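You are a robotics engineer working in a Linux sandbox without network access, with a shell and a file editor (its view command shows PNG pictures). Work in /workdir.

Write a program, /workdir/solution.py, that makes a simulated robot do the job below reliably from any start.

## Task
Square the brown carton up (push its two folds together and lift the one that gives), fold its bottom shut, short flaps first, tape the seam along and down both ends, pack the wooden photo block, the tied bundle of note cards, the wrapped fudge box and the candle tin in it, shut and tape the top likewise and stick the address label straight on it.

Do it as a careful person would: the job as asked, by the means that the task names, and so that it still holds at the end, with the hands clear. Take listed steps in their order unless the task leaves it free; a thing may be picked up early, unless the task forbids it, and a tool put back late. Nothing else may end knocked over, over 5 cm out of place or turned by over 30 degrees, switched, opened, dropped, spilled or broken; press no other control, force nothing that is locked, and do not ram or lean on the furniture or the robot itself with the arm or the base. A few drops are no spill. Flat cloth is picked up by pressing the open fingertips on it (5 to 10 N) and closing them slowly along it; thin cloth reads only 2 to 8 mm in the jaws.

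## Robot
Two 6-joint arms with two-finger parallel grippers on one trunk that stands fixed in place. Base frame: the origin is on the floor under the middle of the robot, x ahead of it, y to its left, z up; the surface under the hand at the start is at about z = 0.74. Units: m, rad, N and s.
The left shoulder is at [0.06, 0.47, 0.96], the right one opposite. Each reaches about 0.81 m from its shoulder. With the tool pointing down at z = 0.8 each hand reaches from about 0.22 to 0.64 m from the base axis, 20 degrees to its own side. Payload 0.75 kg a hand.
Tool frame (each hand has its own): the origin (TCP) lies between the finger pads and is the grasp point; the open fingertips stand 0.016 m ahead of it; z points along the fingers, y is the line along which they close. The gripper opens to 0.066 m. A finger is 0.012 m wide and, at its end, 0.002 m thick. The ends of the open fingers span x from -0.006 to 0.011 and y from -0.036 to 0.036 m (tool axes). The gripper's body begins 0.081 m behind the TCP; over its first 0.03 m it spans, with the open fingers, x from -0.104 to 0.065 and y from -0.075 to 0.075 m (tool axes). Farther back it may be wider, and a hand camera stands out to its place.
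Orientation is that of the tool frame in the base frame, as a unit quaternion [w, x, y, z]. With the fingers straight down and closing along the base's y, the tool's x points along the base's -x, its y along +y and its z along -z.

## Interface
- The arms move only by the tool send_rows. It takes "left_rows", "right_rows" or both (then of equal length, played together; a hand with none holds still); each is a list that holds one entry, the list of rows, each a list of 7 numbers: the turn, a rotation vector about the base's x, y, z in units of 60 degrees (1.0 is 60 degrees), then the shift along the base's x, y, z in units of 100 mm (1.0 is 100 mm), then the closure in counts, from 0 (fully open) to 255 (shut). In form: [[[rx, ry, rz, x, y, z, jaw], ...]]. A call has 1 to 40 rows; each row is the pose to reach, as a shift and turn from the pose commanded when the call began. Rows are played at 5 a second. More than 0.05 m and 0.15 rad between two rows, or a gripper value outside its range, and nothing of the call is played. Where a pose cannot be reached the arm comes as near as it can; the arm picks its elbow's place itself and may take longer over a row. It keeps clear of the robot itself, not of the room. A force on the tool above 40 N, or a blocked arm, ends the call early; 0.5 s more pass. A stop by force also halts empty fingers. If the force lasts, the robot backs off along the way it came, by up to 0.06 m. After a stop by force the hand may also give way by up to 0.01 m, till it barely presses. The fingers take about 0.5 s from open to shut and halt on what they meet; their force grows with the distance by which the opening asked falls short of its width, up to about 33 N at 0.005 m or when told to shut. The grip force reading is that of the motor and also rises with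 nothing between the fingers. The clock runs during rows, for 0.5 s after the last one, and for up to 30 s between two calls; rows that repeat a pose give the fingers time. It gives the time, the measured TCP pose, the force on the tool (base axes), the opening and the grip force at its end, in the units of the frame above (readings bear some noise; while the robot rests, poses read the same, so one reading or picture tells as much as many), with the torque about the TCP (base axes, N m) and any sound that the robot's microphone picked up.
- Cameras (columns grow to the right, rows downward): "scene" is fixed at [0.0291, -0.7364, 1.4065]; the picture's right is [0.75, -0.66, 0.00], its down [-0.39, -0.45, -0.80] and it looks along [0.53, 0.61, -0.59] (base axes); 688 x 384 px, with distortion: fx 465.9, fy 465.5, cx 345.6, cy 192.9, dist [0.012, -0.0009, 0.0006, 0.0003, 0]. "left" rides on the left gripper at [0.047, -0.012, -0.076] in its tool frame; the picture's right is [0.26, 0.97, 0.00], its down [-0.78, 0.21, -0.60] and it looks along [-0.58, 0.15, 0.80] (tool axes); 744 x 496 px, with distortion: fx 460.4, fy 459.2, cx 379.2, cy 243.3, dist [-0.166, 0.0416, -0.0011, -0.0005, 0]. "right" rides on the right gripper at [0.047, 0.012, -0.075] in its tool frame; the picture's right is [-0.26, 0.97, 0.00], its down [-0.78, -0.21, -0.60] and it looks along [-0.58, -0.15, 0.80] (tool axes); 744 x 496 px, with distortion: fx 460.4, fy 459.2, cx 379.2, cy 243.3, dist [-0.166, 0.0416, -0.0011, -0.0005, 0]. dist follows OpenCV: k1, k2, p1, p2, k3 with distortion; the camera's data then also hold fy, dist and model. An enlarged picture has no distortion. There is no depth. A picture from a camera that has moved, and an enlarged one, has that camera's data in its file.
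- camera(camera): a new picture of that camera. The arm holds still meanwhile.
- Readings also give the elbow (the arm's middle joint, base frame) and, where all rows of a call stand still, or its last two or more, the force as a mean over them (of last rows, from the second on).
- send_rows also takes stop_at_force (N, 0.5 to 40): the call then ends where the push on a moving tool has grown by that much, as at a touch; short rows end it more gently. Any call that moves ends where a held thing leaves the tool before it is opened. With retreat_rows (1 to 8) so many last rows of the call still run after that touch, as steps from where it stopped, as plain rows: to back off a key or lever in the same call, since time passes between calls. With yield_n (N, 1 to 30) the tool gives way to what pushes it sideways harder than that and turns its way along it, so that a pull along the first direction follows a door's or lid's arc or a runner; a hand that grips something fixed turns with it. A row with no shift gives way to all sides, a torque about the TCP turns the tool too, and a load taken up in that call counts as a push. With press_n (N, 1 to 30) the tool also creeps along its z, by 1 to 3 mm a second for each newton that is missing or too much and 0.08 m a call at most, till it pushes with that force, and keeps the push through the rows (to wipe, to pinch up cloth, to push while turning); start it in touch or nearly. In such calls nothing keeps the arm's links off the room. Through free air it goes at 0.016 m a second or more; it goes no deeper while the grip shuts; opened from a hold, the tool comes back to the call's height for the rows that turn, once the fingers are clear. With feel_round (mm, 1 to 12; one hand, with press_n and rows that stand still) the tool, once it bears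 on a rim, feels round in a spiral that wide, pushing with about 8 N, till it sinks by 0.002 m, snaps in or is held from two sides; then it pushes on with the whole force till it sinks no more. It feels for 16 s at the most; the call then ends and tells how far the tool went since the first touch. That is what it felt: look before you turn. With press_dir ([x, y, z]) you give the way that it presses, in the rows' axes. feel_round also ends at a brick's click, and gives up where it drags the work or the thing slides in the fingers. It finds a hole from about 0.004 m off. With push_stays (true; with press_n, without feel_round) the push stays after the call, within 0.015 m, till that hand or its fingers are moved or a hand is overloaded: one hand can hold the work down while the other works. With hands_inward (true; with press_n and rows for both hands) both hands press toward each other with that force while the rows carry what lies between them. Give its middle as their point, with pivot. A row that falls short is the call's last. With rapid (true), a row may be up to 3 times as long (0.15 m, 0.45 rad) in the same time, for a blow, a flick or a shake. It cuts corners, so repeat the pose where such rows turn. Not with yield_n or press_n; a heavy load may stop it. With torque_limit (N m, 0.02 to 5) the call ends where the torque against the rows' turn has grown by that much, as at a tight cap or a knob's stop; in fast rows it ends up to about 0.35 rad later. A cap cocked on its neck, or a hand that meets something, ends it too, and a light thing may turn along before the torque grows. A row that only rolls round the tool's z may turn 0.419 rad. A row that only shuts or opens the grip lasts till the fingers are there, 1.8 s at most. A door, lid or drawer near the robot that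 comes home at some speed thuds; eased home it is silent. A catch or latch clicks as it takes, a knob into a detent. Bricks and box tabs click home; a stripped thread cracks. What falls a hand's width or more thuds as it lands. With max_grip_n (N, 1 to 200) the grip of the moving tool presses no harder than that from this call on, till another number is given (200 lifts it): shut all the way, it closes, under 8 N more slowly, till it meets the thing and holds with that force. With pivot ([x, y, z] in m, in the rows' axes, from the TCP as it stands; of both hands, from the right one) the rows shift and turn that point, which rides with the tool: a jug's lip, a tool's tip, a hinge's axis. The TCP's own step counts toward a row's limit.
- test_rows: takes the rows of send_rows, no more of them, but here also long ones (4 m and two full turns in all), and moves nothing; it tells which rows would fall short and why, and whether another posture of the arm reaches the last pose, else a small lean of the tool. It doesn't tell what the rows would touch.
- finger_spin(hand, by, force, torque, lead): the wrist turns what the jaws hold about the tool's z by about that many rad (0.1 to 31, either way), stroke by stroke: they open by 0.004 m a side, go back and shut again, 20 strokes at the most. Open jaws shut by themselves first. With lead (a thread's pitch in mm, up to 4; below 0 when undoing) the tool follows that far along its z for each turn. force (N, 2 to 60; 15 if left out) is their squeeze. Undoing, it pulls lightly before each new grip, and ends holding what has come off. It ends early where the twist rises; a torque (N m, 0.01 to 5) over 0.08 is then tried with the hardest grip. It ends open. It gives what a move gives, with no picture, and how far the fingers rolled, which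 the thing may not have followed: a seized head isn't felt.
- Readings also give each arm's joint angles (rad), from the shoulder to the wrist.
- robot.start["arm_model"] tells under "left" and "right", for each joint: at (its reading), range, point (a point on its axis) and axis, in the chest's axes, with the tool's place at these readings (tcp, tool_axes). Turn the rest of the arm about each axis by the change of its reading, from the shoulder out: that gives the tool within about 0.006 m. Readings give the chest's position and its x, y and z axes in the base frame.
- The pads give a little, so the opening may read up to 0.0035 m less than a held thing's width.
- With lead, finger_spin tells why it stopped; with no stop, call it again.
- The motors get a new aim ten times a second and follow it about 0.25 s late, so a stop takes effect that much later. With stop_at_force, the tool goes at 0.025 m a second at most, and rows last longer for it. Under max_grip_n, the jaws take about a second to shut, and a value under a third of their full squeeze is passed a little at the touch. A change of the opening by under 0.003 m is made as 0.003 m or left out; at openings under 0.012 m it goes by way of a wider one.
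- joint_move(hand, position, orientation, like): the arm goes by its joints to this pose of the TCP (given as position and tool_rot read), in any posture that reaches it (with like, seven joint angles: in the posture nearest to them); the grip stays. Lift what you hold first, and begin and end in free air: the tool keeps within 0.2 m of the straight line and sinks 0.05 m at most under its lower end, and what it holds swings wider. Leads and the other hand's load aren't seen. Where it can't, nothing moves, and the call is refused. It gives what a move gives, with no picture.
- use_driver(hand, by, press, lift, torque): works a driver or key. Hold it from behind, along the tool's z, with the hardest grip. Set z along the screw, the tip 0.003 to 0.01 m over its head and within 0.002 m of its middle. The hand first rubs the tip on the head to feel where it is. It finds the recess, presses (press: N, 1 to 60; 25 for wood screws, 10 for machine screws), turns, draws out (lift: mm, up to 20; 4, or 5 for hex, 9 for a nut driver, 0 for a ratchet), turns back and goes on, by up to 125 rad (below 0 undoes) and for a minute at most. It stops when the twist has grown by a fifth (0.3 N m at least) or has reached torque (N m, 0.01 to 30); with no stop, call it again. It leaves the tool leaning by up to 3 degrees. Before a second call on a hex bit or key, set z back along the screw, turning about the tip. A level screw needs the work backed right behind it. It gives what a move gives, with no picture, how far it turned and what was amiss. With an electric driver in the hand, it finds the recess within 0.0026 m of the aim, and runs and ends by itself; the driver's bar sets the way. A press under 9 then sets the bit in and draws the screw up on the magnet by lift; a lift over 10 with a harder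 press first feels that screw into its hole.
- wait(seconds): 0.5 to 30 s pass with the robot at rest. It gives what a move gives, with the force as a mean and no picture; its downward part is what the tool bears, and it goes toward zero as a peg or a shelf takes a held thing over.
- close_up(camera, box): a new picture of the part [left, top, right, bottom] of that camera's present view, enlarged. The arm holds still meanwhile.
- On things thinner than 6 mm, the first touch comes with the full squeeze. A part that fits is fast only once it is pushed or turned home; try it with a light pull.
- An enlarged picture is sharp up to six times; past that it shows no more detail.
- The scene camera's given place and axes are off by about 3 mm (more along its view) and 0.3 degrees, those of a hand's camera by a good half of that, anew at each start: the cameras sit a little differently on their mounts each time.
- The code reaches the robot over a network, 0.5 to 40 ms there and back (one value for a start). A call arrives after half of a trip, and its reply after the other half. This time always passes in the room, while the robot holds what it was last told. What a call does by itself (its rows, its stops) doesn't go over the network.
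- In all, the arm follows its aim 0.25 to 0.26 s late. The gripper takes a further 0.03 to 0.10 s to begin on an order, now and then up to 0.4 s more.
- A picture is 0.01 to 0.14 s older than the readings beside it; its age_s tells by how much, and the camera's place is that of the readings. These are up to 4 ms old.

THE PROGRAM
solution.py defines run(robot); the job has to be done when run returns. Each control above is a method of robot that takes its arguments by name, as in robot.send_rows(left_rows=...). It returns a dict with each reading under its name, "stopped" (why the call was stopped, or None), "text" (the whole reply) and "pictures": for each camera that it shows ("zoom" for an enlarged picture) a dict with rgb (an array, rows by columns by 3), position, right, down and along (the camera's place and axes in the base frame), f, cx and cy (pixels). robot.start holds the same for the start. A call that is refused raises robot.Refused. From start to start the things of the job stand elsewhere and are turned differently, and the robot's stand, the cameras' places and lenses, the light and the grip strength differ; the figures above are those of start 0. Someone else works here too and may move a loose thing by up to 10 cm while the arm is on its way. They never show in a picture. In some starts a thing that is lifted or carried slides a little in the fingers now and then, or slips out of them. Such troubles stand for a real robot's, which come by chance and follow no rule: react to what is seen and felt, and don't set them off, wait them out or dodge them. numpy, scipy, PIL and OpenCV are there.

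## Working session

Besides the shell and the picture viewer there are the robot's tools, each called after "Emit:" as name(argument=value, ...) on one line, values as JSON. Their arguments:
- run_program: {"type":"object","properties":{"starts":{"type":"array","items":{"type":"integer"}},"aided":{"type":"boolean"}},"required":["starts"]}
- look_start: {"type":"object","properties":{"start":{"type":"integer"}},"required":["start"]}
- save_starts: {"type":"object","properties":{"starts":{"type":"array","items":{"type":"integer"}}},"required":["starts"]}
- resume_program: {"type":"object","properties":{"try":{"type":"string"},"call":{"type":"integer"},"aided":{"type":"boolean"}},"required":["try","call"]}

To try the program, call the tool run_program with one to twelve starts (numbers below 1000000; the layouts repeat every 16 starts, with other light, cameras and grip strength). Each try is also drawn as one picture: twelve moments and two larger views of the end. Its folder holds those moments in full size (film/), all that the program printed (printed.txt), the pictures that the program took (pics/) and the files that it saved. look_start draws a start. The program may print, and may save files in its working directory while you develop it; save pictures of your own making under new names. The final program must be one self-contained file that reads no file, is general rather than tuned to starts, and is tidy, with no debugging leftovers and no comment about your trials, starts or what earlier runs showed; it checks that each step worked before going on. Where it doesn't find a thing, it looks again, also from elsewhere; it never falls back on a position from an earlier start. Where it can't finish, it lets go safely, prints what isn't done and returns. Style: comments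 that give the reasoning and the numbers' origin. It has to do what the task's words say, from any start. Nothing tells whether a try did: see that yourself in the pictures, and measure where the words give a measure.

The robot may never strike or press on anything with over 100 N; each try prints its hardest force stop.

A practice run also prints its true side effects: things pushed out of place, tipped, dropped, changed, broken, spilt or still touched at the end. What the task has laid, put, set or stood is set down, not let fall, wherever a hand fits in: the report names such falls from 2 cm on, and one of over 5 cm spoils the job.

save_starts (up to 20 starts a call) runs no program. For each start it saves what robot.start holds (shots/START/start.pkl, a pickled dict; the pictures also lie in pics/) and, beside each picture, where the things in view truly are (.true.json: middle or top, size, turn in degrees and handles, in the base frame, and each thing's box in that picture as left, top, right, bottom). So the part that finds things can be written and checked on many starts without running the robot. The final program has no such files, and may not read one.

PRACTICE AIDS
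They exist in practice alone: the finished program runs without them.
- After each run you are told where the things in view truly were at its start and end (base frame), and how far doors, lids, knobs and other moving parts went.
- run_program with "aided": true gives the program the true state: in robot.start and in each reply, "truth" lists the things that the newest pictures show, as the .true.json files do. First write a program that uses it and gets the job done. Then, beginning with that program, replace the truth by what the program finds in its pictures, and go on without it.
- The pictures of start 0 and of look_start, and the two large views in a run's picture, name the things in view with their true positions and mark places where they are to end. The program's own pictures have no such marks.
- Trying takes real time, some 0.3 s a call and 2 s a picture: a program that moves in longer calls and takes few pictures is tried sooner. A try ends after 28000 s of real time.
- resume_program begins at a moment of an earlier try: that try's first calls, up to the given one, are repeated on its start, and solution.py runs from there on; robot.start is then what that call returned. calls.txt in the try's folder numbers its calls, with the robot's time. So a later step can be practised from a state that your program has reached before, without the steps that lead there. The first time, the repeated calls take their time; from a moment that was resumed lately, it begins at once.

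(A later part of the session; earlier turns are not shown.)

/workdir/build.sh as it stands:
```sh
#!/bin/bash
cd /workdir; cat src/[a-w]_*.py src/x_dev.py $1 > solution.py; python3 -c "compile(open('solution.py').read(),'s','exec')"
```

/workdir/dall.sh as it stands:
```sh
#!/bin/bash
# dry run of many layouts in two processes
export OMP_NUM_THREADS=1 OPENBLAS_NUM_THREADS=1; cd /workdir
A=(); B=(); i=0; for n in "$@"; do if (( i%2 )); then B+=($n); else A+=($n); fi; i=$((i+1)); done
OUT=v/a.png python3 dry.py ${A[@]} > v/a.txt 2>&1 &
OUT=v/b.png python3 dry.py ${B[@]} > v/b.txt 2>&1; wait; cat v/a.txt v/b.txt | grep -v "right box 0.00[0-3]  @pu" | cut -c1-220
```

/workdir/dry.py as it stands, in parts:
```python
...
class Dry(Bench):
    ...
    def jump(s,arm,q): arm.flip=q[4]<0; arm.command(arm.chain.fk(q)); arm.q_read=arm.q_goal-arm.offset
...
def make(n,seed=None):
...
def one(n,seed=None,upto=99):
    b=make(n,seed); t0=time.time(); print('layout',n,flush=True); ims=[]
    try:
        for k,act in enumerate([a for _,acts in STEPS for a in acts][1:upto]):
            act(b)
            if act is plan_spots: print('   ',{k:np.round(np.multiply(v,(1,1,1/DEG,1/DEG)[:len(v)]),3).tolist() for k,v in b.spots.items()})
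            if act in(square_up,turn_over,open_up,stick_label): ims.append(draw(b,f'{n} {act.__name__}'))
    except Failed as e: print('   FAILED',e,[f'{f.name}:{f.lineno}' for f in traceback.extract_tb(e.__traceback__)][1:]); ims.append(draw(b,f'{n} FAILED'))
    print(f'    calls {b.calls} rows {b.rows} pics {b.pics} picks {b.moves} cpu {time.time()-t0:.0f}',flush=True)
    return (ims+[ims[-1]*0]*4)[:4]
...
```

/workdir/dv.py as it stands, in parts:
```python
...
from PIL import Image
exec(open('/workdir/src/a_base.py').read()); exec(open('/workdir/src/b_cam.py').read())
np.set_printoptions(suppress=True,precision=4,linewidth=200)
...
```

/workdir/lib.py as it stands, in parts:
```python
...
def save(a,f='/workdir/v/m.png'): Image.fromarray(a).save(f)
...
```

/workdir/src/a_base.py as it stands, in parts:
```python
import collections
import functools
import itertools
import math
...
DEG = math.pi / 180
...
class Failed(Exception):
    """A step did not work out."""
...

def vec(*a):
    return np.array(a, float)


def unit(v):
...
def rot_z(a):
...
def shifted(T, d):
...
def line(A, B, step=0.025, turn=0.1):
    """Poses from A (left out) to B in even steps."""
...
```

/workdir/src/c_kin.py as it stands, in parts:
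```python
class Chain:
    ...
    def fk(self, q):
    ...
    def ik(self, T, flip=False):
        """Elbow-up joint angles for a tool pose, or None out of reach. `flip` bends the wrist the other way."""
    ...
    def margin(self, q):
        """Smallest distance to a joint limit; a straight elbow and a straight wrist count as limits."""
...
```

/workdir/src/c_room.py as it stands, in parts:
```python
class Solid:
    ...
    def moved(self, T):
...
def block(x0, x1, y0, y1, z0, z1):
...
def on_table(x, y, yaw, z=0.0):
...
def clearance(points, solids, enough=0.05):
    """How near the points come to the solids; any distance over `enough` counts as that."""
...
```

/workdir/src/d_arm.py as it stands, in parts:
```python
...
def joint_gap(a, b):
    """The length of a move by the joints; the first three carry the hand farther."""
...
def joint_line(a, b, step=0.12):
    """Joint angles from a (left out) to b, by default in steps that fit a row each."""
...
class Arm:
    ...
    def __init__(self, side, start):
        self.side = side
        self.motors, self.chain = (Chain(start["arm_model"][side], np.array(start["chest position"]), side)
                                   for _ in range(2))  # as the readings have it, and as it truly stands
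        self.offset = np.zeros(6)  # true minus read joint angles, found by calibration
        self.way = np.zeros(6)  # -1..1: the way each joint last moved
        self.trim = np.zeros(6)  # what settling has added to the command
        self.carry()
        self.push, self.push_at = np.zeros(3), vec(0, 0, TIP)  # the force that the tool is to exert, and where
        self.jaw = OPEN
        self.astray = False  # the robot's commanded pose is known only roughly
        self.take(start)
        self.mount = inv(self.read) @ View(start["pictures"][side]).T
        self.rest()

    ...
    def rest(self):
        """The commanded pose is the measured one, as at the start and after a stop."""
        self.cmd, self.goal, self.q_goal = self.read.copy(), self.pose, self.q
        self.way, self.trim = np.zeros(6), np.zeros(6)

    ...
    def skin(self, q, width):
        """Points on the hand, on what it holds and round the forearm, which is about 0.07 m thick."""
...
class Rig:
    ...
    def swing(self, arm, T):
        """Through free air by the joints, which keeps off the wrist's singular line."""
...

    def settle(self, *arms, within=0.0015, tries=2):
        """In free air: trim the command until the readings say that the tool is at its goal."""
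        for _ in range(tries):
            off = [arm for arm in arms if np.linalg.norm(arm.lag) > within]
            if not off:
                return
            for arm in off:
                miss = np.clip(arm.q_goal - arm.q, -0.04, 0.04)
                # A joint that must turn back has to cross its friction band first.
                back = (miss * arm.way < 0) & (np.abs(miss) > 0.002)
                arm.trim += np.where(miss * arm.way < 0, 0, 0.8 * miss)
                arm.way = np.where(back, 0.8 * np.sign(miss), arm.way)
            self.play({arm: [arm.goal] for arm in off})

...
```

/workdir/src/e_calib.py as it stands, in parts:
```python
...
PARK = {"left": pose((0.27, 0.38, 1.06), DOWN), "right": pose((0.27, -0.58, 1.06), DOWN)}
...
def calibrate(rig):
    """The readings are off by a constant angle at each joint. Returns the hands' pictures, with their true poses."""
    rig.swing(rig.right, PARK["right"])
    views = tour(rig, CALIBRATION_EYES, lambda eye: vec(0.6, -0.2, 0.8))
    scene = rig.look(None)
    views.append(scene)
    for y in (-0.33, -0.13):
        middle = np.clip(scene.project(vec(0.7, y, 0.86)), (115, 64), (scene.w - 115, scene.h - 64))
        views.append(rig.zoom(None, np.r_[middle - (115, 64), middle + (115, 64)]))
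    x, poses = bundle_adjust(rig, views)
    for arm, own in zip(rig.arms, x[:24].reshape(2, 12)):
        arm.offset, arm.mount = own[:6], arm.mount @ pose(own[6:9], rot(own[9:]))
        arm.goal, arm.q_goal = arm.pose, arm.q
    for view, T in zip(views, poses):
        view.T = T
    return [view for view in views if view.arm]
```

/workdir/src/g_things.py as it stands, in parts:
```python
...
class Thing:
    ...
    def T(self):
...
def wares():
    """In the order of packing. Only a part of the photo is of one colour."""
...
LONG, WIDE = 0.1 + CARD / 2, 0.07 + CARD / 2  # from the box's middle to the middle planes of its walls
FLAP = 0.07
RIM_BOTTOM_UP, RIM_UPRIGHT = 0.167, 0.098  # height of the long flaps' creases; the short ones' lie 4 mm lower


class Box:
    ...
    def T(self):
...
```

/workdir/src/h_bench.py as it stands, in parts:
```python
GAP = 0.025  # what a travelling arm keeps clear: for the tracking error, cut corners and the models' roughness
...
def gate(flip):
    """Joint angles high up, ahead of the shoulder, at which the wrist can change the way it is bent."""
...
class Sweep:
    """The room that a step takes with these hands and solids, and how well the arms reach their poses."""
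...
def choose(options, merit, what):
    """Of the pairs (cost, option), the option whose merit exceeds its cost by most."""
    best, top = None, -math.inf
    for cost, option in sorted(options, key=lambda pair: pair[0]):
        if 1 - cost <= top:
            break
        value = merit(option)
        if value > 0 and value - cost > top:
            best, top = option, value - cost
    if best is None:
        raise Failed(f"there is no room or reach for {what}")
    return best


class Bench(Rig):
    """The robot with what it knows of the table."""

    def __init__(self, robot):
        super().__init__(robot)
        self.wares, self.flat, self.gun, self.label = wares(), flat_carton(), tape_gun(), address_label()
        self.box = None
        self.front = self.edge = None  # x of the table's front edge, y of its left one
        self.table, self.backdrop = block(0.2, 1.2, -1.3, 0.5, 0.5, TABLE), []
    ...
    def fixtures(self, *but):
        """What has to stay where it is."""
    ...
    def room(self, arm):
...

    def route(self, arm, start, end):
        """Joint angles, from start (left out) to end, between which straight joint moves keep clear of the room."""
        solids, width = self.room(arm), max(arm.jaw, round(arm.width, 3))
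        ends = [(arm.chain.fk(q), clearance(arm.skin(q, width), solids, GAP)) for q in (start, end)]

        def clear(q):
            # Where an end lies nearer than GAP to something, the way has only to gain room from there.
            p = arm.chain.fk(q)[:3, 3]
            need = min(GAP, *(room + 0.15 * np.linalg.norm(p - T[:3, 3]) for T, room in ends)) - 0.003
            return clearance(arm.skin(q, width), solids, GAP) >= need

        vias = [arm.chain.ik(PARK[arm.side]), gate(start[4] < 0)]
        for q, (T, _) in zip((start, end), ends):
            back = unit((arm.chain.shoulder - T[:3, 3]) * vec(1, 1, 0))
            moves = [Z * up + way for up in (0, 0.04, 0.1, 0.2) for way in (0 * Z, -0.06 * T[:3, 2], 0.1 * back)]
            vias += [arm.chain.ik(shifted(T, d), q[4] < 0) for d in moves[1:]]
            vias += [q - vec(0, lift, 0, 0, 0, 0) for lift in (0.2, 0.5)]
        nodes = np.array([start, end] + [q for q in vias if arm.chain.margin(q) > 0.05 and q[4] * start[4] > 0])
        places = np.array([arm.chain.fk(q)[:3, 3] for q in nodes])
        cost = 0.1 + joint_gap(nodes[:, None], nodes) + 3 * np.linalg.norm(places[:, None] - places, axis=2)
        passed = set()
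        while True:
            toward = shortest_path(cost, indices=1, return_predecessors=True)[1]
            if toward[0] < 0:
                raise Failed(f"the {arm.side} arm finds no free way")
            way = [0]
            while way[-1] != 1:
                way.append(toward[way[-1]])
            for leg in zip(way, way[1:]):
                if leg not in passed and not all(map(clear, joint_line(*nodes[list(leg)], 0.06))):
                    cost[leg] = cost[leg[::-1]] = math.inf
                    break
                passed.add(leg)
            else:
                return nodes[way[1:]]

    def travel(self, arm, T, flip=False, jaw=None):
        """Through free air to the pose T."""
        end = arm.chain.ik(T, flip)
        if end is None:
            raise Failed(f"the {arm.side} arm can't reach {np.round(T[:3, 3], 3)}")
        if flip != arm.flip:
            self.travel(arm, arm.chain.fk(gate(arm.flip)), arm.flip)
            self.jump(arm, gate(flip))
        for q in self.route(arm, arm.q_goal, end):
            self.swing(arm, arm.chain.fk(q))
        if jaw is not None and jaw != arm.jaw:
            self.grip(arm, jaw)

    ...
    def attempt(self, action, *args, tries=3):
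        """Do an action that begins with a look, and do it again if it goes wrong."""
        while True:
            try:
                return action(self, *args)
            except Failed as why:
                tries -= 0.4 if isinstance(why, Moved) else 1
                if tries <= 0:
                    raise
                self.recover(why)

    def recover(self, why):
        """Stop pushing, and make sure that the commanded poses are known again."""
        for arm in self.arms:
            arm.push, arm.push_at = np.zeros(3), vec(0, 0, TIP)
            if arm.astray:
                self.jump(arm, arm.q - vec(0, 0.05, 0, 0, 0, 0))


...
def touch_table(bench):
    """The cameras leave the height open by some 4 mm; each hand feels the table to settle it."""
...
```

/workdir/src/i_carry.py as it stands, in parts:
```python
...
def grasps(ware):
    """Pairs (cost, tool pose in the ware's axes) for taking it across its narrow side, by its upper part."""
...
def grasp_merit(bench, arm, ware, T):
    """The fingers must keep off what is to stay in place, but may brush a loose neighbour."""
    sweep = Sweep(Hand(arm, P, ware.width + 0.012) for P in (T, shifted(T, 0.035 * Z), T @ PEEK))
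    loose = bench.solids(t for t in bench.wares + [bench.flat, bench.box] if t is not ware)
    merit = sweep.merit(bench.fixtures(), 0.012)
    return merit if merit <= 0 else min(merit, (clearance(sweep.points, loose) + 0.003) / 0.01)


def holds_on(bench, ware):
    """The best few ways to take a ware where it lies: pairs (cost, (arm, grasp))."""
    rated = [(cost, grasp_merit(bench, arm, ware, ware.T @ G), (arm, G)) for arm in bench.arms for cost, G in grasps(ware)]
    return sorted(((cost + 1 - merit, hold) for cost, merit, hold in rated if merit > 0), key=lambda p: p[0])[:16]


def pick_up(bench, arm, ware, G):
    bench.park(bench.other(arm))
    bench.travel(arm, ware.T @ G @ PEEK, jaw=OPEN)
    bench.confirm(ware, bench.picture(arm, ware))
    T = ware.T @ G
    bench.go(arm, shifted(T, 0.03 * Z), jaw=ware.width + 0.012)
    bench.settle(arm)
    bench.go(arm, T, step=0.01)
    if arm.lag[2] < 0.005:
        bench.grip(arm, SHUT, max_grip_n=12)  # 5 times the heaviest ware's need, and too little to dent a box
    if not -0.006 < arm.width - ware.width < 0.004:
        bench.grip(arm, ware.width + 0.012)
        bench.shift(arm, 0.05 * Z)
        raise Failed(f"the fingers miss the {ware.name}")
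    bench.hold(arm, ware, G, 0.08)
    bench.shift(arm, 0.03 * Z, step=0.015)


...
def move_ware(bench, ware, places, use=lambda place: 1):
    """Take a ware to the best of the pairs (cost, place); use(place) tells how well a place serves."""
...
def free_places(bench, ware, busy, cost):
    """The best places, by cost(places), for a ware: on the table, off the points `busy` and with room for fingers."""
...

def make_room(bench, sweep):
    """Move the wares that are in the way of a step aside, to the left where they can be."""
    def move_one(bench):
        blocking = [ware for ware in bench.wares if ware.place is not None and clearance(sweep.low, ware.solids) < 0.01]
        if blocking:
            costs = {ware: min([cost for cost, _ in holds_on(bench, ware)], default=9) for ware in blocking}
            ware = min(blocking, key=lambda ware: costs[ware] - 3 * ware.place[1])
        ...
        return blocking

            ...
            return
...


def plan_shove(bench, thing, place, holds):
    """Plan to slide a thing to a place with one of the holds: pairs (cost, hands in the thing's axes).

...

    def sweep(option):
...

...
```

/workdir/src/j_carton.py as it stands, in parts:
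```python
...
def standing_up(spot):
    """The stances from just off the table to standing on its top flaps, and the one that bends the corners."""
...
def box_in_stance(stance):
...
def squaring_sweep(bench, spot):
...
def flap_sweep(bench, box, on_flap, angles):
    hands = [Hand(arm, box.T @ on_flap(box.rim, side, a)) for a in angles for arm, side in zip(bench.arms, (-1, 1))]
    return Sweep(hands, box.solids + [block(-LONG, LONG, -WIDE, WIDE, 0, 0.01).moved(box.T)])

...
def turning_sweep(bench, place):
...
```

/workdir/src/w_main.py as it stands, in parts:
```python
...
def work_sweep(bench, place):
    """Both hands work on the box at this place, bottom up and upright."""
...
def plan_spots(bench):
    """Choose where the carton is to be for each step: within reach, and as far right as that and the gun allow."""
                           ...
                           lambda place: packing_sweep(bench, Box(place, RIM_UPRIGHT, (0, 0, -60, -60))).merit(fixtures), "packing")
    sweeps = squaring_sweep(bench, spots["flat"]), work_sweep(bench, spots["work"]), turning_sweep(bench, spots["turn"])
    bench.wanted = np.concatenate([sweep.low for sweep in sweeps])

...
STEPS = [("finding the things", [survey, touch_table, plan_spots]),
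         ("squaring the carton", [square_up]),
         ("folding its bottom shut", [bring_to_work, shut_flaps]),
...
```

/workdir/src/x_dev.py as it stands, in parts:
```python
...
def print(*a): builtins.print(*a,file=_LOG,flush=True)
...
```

```bash
cd /workdir; export OMP_NUM_THREADS=1 OPENBLAS_NUM_THREADS=1; python3 - <<'E'
s=open('src/d_arm.py').read()
s=s.replace("""        self.astray = False  # the robot's commanded pose is known only roughly
""","""        self.astray = True  # the robot's commanded pose is known only roughly; at the start the arm has sagged from it
""")
s=s.replace('''        """The commanded pose is the measured one, as at the start and after a stop."""''','''        """The commanded pose is the measured one, as after a stop."""''')
s=s.replace('''    def settle(self, *arms, within''','''    def regain(self):
        """Make sure that the commanded poses are known."""
        for arm in self.arms:
            if arm.astray:
                self.jump(arm, arm.q - vec(0, 0.05, 0, 0, 0, 0))

    def settle(self, *arms, within''')
open('src/d_arm.py','w').write(s)
s=open('src/h_bench.py').read()
s=s.replace("""            if arm.astray:
                self.jump(arm, arm.q - vec(0, 0.05, 0, 0, 0, 0))
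""","""        self.regain()
""")
open('src/h_bench.py','w').write(s)
s=open('src/e_calib.py').read()
s=s.replace("""    rig.swing(rig.right, PARK["right"])
    views""","""    rig.regain()
    rig.swing(rig.right, PARK["right"])
    views""")
open('src/e_calib.py','w').write(s)
E
cat > t2.py <<'E'
from dry import *
import dry
old=Bench.route
def route(s,arm,start,end):
    try: return old(s,arm,start,end)
    except Failed:
        sol=s.room(arm); w=max(arm.jaw,round(arm.width,3))
        for q in (start,end):
            P=arm.skin(q,w); c=[clearance(P,[x]) for x in sol]; k=np.argsort(c)[:3]
            print(arm.side,np.round(q,2),np.round(arm.chain.fk(q)[:3,3],3),[(round(c[i],3),np.round(sol[i].T[:3,3],2).tolist(),np.round(sol[i].half,2).tolist()) for i in k])
        raise SystemError
Bench.route=route
for n in (3,6,12,13):
    try: one(n)
    except SystemError: pass
E
python3 t2.py
```

```text
layout 3
    {'flat': [0.372, -0.28, -90.0, -75.0], 'work': [0.375, -0.08, -50.0], 'turn': [0.375, -0.2, -90.0], 'pack': [0.39, -0.27, -50.0]}
right [ 0.86  0.87  1.12 -0.2   0.9  -2.89] [ 0.47  -0.04   0.793] [(np.float64(0.012), [0.41, -0.16, 0.82], [0.07, 0.0, 0.08]), (np.float64(0.013), [0.41, -0.16, 0.94], [0.07, 0.0, 0.04]), (np.float64(0.016), [0.58, -0.05, 0.81], [0.06, 0.04, 0.0])]
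right [0.28 0.71 1.44 0.32 0.82 1.67] [ 0.558 -0.28   0.793] [(np.float64(0.029), [0.44, -0.28, 0.82], [0.1, 0.0, 0.08]), (np.float64(0.03), [0.7, -0.4, 0.62], [0.5, 0.9, 0.12]), (np.float64(0.035), [0.44, -0.28, 0.94], [0.1, 0.0, 0.04])]
layout 6
    {'flat': [0.416, -0.24, -90.0, -75.0], 'work': [0.39, -0.06, -50.0], 'turn': [0.405, -0.1, -90.0], 'pack': [0.405, -0.27, -50.0]}
right [-0.48 -0.4   1.97  0.    1.57 -0.48] [ 0.27 -0.58  1.06] [(0.05, [-0.03, 0.0, 0.71], [0.2, 0.62, 0.11]), (0.05, [-0.18, 0.0, 0.8], [0.06, 0.06, 0.8]), (0.05, [0.77, -0.27, 0.87], [0.02, 0.25, 0.16])]
right [ 0.8   0.59  1.54 -0.01  0.6   0.02] [ 0.446 -0.074  0.836] [(np.float64(-0.002), [0.45, -0.12, 0.94], [0.07, 0.0, 0.04]), (np.float64(-0.002), [0.45, -0.12, 0.82], [0.07, 0.0, 0.08]), (np.float64(-0.001), [0.35, -0.2, 0.82], [0.1, 0.0, 0.08])]
layout 12
    {'flat': [0.374, -0.28, -90.0, -85.0], 'work': [0.375, -0.08, -50.0], 'turn': [0.405, -0.14, -90.0], 'pack': [0.39, -0.27, -50.0]}
   right box 0.001  @pull_box:157<bring_to_work:47
   left box -0.001  @travel:133<pick_up:29<move_ware:68
   left box -0.002  @pick_up:32<move_ware:68<move_one:105
   left box 0.002  @pick_up:34<move_ware:68<move_one:105
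   left box -0.001  @pick_up:36<move_ware:68<move_one:105
   left box -0.002  @pick_up:42<move_ware:68<move_one:105
left [-0.87  1.08  0.64 -0.01  1.28  0.1 ] [ 0.457 -0.002  0.806] [(np.float64(-0.002), [0.4, -0.05, 0.91], [0.1, 0.0, 0.04]), (np.float64(-0.001), [0.43, -0.03, 0.82], [0.1, 0.0, 0.08]), (np.float64(-0.001), [0.33, -0.03, 0.9], [0.07, 0.0, 0.04])]
left [-0.5   0.78  1.23 -0.07  1.26  2.66] [0.492 0.216 0.806] [(np.float64(0.013), [0.57, 0.22, 0.75], [0.03, 0.04, 0.01]), (np.float64(0.016), [0.41, 0.22, 0.75], [0.03, 0.04, 0.01]), (np.float64(0.03), [0.7, -0.4, 0.62], [0.5, 0.9, 0.12])]
layout 13
    {'flat': [0.366, -0.12, -90.0, -75.0], 'work': [0.375, -0.06, -50.0], 'turn': [0.375, -0.1, -90.0], 'pack': [0.39, -0.27, -50.0]}
left [-0.86  0.96  0.95  0.29  1.19 -1.45] [0.475 0.069 0.793] [(np.float64(0.015), [0.58, 0.07, 0.81], [0.06, 0.04, 0.0]), (np.float64(0.02), [0.6, 0.07, 0.78], [0.06, 0.06, 0.04]), (np.float64(0.03), [0.7, -0.4, 0.62], [0.5, 0.9, 0.12])]
left [-0.81  0.26  2.3   0.49  0.44 -1.24] [0.322 0.252 0.793] [(np.float64(0.03), [0.7, -0.4, 0.62], [0.5, 0.9, 0.12]), (0.05, [-0.03, 0.0, 0.71], [0.2, 0.62, 0.11]), (0.05, [0.74, -0.23, 0.87], [0.02, 0.25, 0.16])]
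```

```bash
cd /workdir; export OMP_NUM_THREADS=1 OPENBLAS_NUM_THREADS=1; python3 - <<'E'
s=open('src/h_bench.py').read()
a=s.index("    def route(self, arm, start, end):"); b=s.index("    def travel(self")
s=s[:a]+'''    def route(self, arm, start, end):
        """Joint angles, from start (left out) to end, between which straight joint moves keep clear of the room."""
        solids, width = self.room(arm), max(arm.jaw, round(arm.width, 3))
        ends = [(arm.chain.fk(q), clearance(arm.skin(q, width), solids, GAP)) for q in (start, end)]

        def clear(q):
            # Where an end lies nearer than GAP to something, the way has only to gain room from there.
            p = arm.chain.fk(q)[:3, 3]
            need = min(GAP, *(room + gain * np.linalg.norm(p - T[:3, 3]) for T, room in ends)) - 0.003
            return clearance(arm.skin(q, width), solids, GAP) >= need

        vias = [arm.chain.ik(PARK[arm.side]), gate(start[4] < 0)]
        for gain, turns in ((0.15, [0]), (0.08, [90, 180, 270]), (0.03, [45, 135, 225, 315])):
            for q, (T, _) in zip((start, end), ends):
                back = unit((arm.chain.shoulder - T[:3, 3]) * vec(1, 1, 0))
                ways = [far * rot_z(turn * DEG) @ back for turn in turns for far in (0.025, 0.08)]
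                if turns == [0]:
                    ways += [0 * Z, -0.06 * T[:3, 2]]
                    vias += [q - vec(0, lift, 0, 0, 0, 0) for lift in (0.2, 0.5)]
                vias += [arm.chain.ik(shifted(T, Z * up + way), q[4] < 0) for up in (0.01, 0.04, 0.1, 0.2) for way in ways]
            nodes = [start, end] + [q for q in vias if arm.chain.margin(q) > 0.05 and q[4] * start[4] > 0 and clear(q)]
            way = shortest_way(arm, np.array(nodes), clear)
            if way is not None:
                return way
        raise NoRoom(f"the {arm.side} arm finds no free way")

'''+s[b:]
s=s.replace('''class Bench(Rig):''','''def shortest_way(arm, nodes, clear):
    """From the first of the joint angles `nodes` to the second. Only the legs of the best way so far are tested."""
    places = np.array([arm.chain.fk(q)[:3, 3] for q in nodes])
    cost = 0.1 + joint_gap(nodes[:, None], nodes) + 3 * np.linalg.norm(places[:, None] - places, axis=2)
    passed = set()
    for _ in range(600):
        toward = shortest_path(cost, indices=1, return_predecessors=True)[1]
        if toward[0] < 0:
            break
        way = [0]
        while way[-1] != 1:
            way.append(toward[way[-1]])
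        for leg in zip(way, way[1:]):
            if leg not in passed and not all(map(clear, joint_line(*nodes[list(leg)], 0.06))):
                cost[leg] = cost[leg[::-1]] = math.inf
                break
            passed.add(leg)
        else:
            return nodes[way[1:]]


class Bench(Rig):''')
s=s.replace('''raise Failed(f"there is no room or reach for {what}")''','''raise NoRoom(f"there is no room or reach for {what}")''')
s=s.replace('''                if tries <= 0:
''','''                if tries <= 0 or isinstance(why, NoRoom):
''')
open('src/h_bench.py','w').write(s)
s=open('src/a_base.py').read()
s=s.replace('''def vec(*a):''','''class NoRoom(Failed):
    """No plan was found, so trying again is of no use."""


def vec(*a):''',1).replace("import collections\n","import collections\nimport contextlib\n")
open('src/a_base.py','w').write(s)
s=open('src/i_carry.py').read()
a=s.index("def make_room("); b=s.index("def plan_shove(")
s=s[:a]+'''def move_aside(bench, ware, busy):
    """Off the points `busy`, and to the left where there is room."""
    if clearance(busy, ware.solids) < 0.01:
        move_ware(bench, ware, free_places(bench, ware, busy, lambda p: 0.5 * (bench.edge - p[:, 1])))


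def clear_table(bench):
    """The wares are easiest to get at while the carton lies flat, so they go now where no step will meet them."""
    for ware in sorted(bench.wares, key=lambda ware: -ware.place[1]):
        with contextlib.suppress(NoRoom):
            bench.attempt(move_aside, ware, bench.wanted)


def make_room(bench, sweep):
    """Move the wares that are in the way of a step aside."""
    for _ in range(10):
        blocking = [ware for ware in bench.wares if ware.place is not None and clearance(sweep.low, ware.solids) < 0.01]
        if not blocking:
            return
        costs = {ware: min([cost for cost, _ in holds_on(bench, ware)], default=9) for ware in blocking}
        bench.attempt(move_aside, min(blocking, key=lambda ware: costs[ware] - 3 * ware.place[1]), sweep.low)
    raise Failed("the wares stay in the way")


'''+s[b:]
open('src/i_carry.py','w').write(s)
s=open('src/w_main.py').read()
s=s.replace('''    sweeps = squaring_sweep(bench, spots["flat"]), work_sweep(bench, spots["work"]), turning_sweep(bench, spots["turn"])
''','''    stations = [box_in_stance(standing_up(spots["flat"])[-2]).T, on_table(*spots["work"]), on_table(*spots["turn"])]
    moves = Sweep([], [FOOT.moved(F) for a, b in zip(stations, stations[1:]) for F in line(a, b, 0.04, 0.2)])
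    sweeps = squaring_sweep(bench, spots["flat"]), work_sweep(bench, spots["work"]), turning_sweep(bench, spots["turn"]), moves
''').replace('("squaring the carton", [square_up])','("squaring the carton", [clear_table, square_up])')
open('src/w_main.py','w').write(s)
for f in ('j_carton','l_pack'):
    s=open(f'src/{f}.py').read(); s=s.replace("block(-LONG, LONG, -WIDE, WIDE, 0, 0.01)","FOOT"); open(f'src/{f}.py','w').write(s)
s=open('src/g_things.py').read()
s=s.replace("FLAP = 0.07\n","FLAP = 0.07\nFOOT = block(-LONG, LONG, -WIDE, WIDE, 0, 0.01)\n")
open('src/g_things.py','w').write(s)
E
sed -i 's/act in(square_up,turn_over,open_up,stick_label)/act in(clear_table,square_up,turn_over,open_up)/' dry.py; time ./dall.sh 3 6 12 13 10 0 4 8
```

```text
layout 3
    {'flat': [0.372, -0.28, -90.0, -75.0], 'work': [0.375, -0.08, -50.0], 'turn': [0.375, -0.2, -90.0], 'pack': [0.39, -0.27, -50.0]}
   right backdrop -0.005  @move_gun:109<take_gun:101<tape_seam:136
   right backdrop -0.005  @move_gun:109<return_gun:117<tape_seam:160
   right box -0.002  @pick_up:32<move_ware:68<pack:52
   right box -0.000  @pick_up:34<move_ware:68<pack:52
   right box 0.002  @pick_up:36<move_ware:68<pack:52
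   right box -0.002  @pick_up:42<move_ware:68<pack:52
    calls 538 rows 4189 pics 60 picks 14 cpu 30
layout 12
    {'flat': [0.374, -0.28, -90.0, -85.0], 'work': [0.375, -0.08, -50.0], 'turn': [0.405, -0.14, -90.0], 'pack': [0.39, -0.27, -50.0]}
   left trunk 0.019  @let_go_of_ends:274<slide_box:292<stick_label:70
    calls 537 rows 4214 pics 60 picks 14 cpu 26
layout 10
    {'flat': [0.404, -0.2, -90.0, -75.0], 'work': [0.39, -0.06, -50.0], 'turn': [0.375, -0.1, -90.0], 'pack': [0.405, -0.27, -50.0]}
   right box 0.003  @travel:144<pick_up:29<move_ware:68
   right box -0.001  @pick_up:32<move_ware:68<pack:52
    calls 531 rows 4191 pics 59 picks 13 cpu 35
layout 4
    {'flat': [0.374, -0.24, -90.0, -75.0], 'work': [0.375, -0.08, -50.0], 'turn': [0.42, -0.2, -90.0], 'pack': [0.39, -0.27, -50.0]}
    calls 515 rows 4117 pics 58 picks 12 cpu 21
layout 6
    {'flat': [0.416, -0.24, -90.0, -75.0], 'work': [0.39, -0.06, -50.0], 'turn': [0.405, -0.1, -90.0], 'pack': [0.405, -0.27, -50.0]}
   FAILED there is no room or reach for moving the photo block ['square_up:129', 'make_room:118', 'attempt:239', 'move_aside:101', 'move_ware:67', 'choose:54']
    calls 36 rows 210 pics 2 picks 2 cpu 6
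layout 13
    {'flat': [0.366, -0.12, -90.0, -75.0], 'work': [0.375, -0.06, -50.0], 'turn': [0.375, -0.1, -90.0], 'pack': [0.39, -0.27, -50.0]}
    calls 531 rows 4140 pics 59 picks 13 cpu 27
layout 0
    {'flat': [0.372, -0.26, -90.0, -85.0], 'work': [0.36, -0.08, -50.0], 'turn': [0.375, -0.2, -90.0], 'pack': [0.39, -0.27, -50.0]}
    calls 526 rows 4155 pics 59 picks 13 cpu 26
layout 8
    {'flat': [0.422, -0.18, -90.0, -75.0], 'work': [0.39, -0.06, -50.0], 'turn': [0.405, -0.1, -90.0], 'pack': [0.405, -0.27, -50.0]}
    calls 506 rows 3982 pics 56 picks 12 cpu 33
real	1m53.013s
user	3m21.967s
sys	0m1.855s
```

```bash
cd /workdir; python3 -c "
from lib import *
a=np.array(Image.open('v/a.png'));b=np.array(Image.open('v/b.png')); save(np.vstack([a[:660],b[:220]]))"
```

```text
(no output)
```

View /workdir/v/m.png

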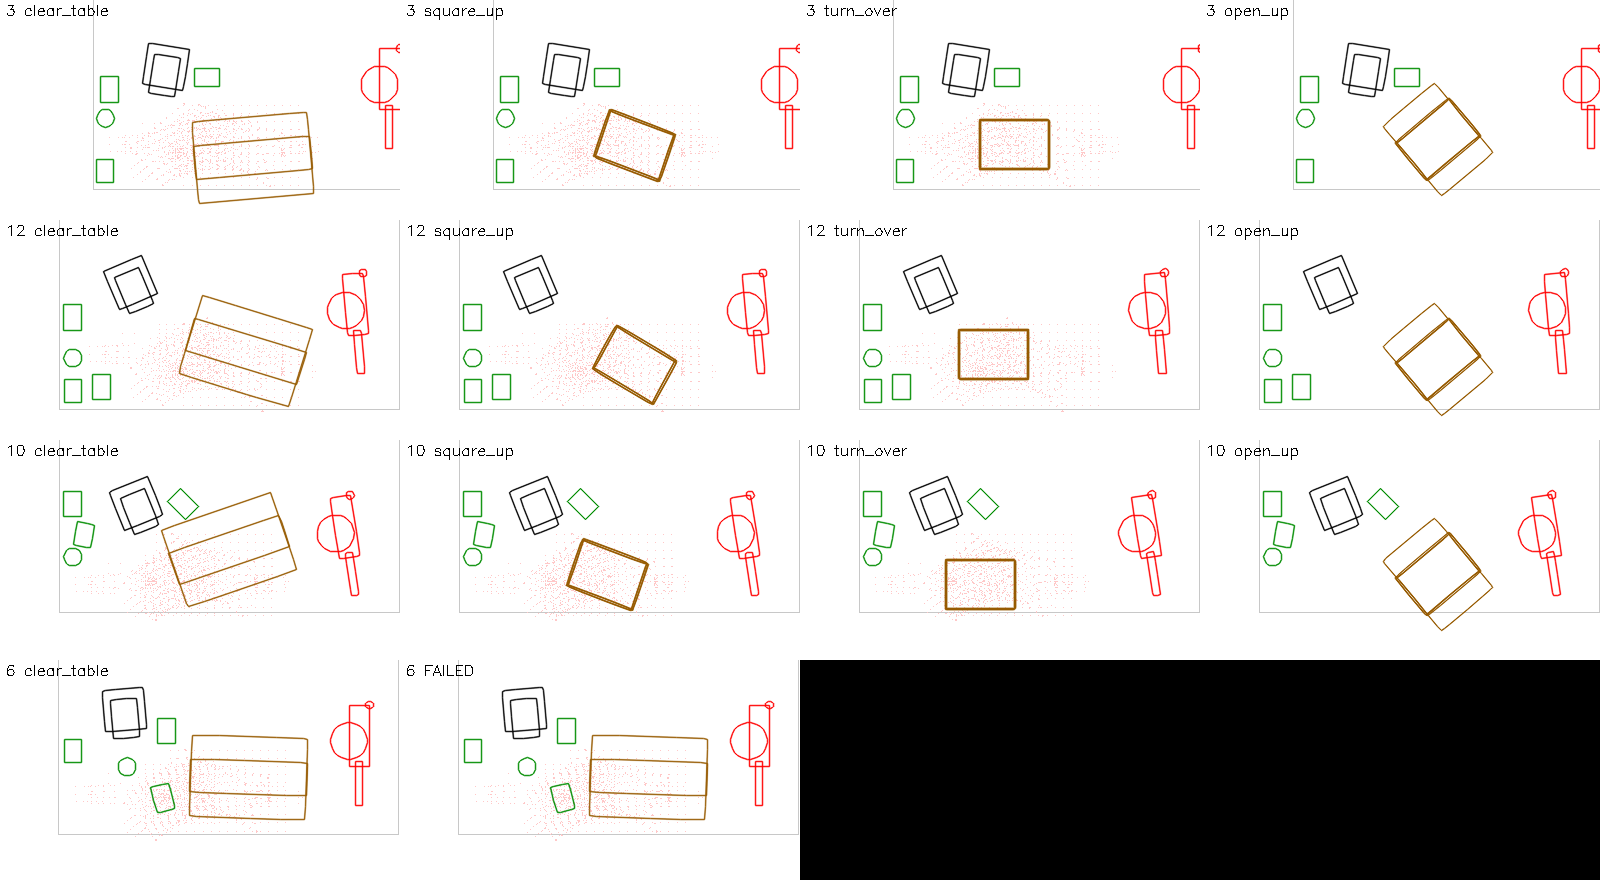

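```bash
cd /workdir; export OMP_NUM_THREADS=1 OPENBLAS_NUM_THREADS=1; cat > t2.py <<'E'
from dry import *
b=make(6); print([np.round(w.place,2) for w in b.wares]); touch_table(b); plan_spots(b); clear_table(b); print([np.round(w.place,2) for w in b.wares])
w=b.wares[0]; H=holds_on(b,w); print([(round(c,2),h[0].side) for c,h in H])
P=free_places(b,w,b.wanted,lambda p: 0.5 * (b.edge - p[:, 1])); print(len(P),[(round(c,2),np.round(p,2).tolist()) for c,p in P[:60:3]])
E
python3 t2.py
```

```text
[array([ 0.39, -0.05, -1.33]), array([ 0.5 , -0.07,  1.33]), array([ 0.43,  0.19, -0.45]), array([0.49, 0.06, 0.  ])]
[array([ 0.39, -0.05, -1.33]), array([ 0.59, -0.06,  1.57]), array([0.53, 0.22, 1.57]), array([0.49, 0.06, 0.  ])]
[(0.0, 'right'), (0.0, 'right'), (0.08, 'right'), (0.08, 'right'), (0.08, 'right'), (0.16, 'right'), (0.16, 'right'), (0.24, 'right'), (0.24, 'right'), (0.28, 'right'), (0.28, 'right'), (0.28, 'right'), (0.36, 'right'), (0.36, 'right'), (0.36, 'right'), (0.36, 'right')]
22 [(np.float64(0.02), [0.62, 0.22, 1.57]), (np.float64(0.03), [0.33, 0.2, 0.0]), (np.float64(0.03), [0.62, 0.19, 0.0]), (np.float64(0.04), [0.33, 0.17, 0.0]), (np.float64(0.06), [0.53, 0.13, 0.0]), (np.float64(0.36), [0.5, 0.14, 0.79]), (np.float64(0.36), [0.53, 0.14, 0.0]), (np.float64(0.65), [0.52, 0.16, 1.57])]
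```

```bash
cd /workdir; export OMP_NUM_THREADS=1 OPENBLAS_NUM_THREADS=1; python3 - <<'E'
s=open('src/i_carry.py').read()
a=s.index("def holds_on("); b=s.index("def pick_up(")
s=s[:a]+'''def holds_on(bench, ware):
    """Each arm's best few ways to take a ware where it lies: pairs (cost, (arm, grasp))."""
    holds = []
    for arm in bench.arms:
        rated = [(cost, grasp_merit(bench, arm, ware, ware.T @ G), G) for cost, G in grasps(ware)]
        holds += sorted(((cost + 1 - merit, (arm, G)) for cost, merit, G in rated if merit > 0), key=lambda p: p[0])[:10]
    return holds


'''+s[b:]
s=s.replace('''    loose = bench.solids(t for t in bench.wares + [bench.flat, bench.box] if t is not ware)
    merit = sweep.merit(bench.fixtures(), 0.012)''','''    loose = bench.solids(t for t in bench.wares + [bench.flat] if t is not ware)
    merit = sweep.merit(bench.fixtures() + bench.solids([bench.box]), 0.012)''')
open('src/i_carry.py','w').write(s)
s=open('src/w_main.py').read()
s=s.replace('''for F in line(a, b, 0.04, 0.2)])
''','''for F in line(a, b, 0.04, 0.2)] +
                  [block(-0.13, 0.13, -0.17, 0.17, 0, 0.01).moved(on_table(*spots["pack"]))])  # a hand must get at the wares
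''')
open('src/w_main.py','w').write(s)
E
./build.sh; (./dall.sh 0 1 2 3 4 5 6 7 8 9 10 11 12 13 14 15 > v/dall.txt 2>&1 &)
```

```text
(no output)
```

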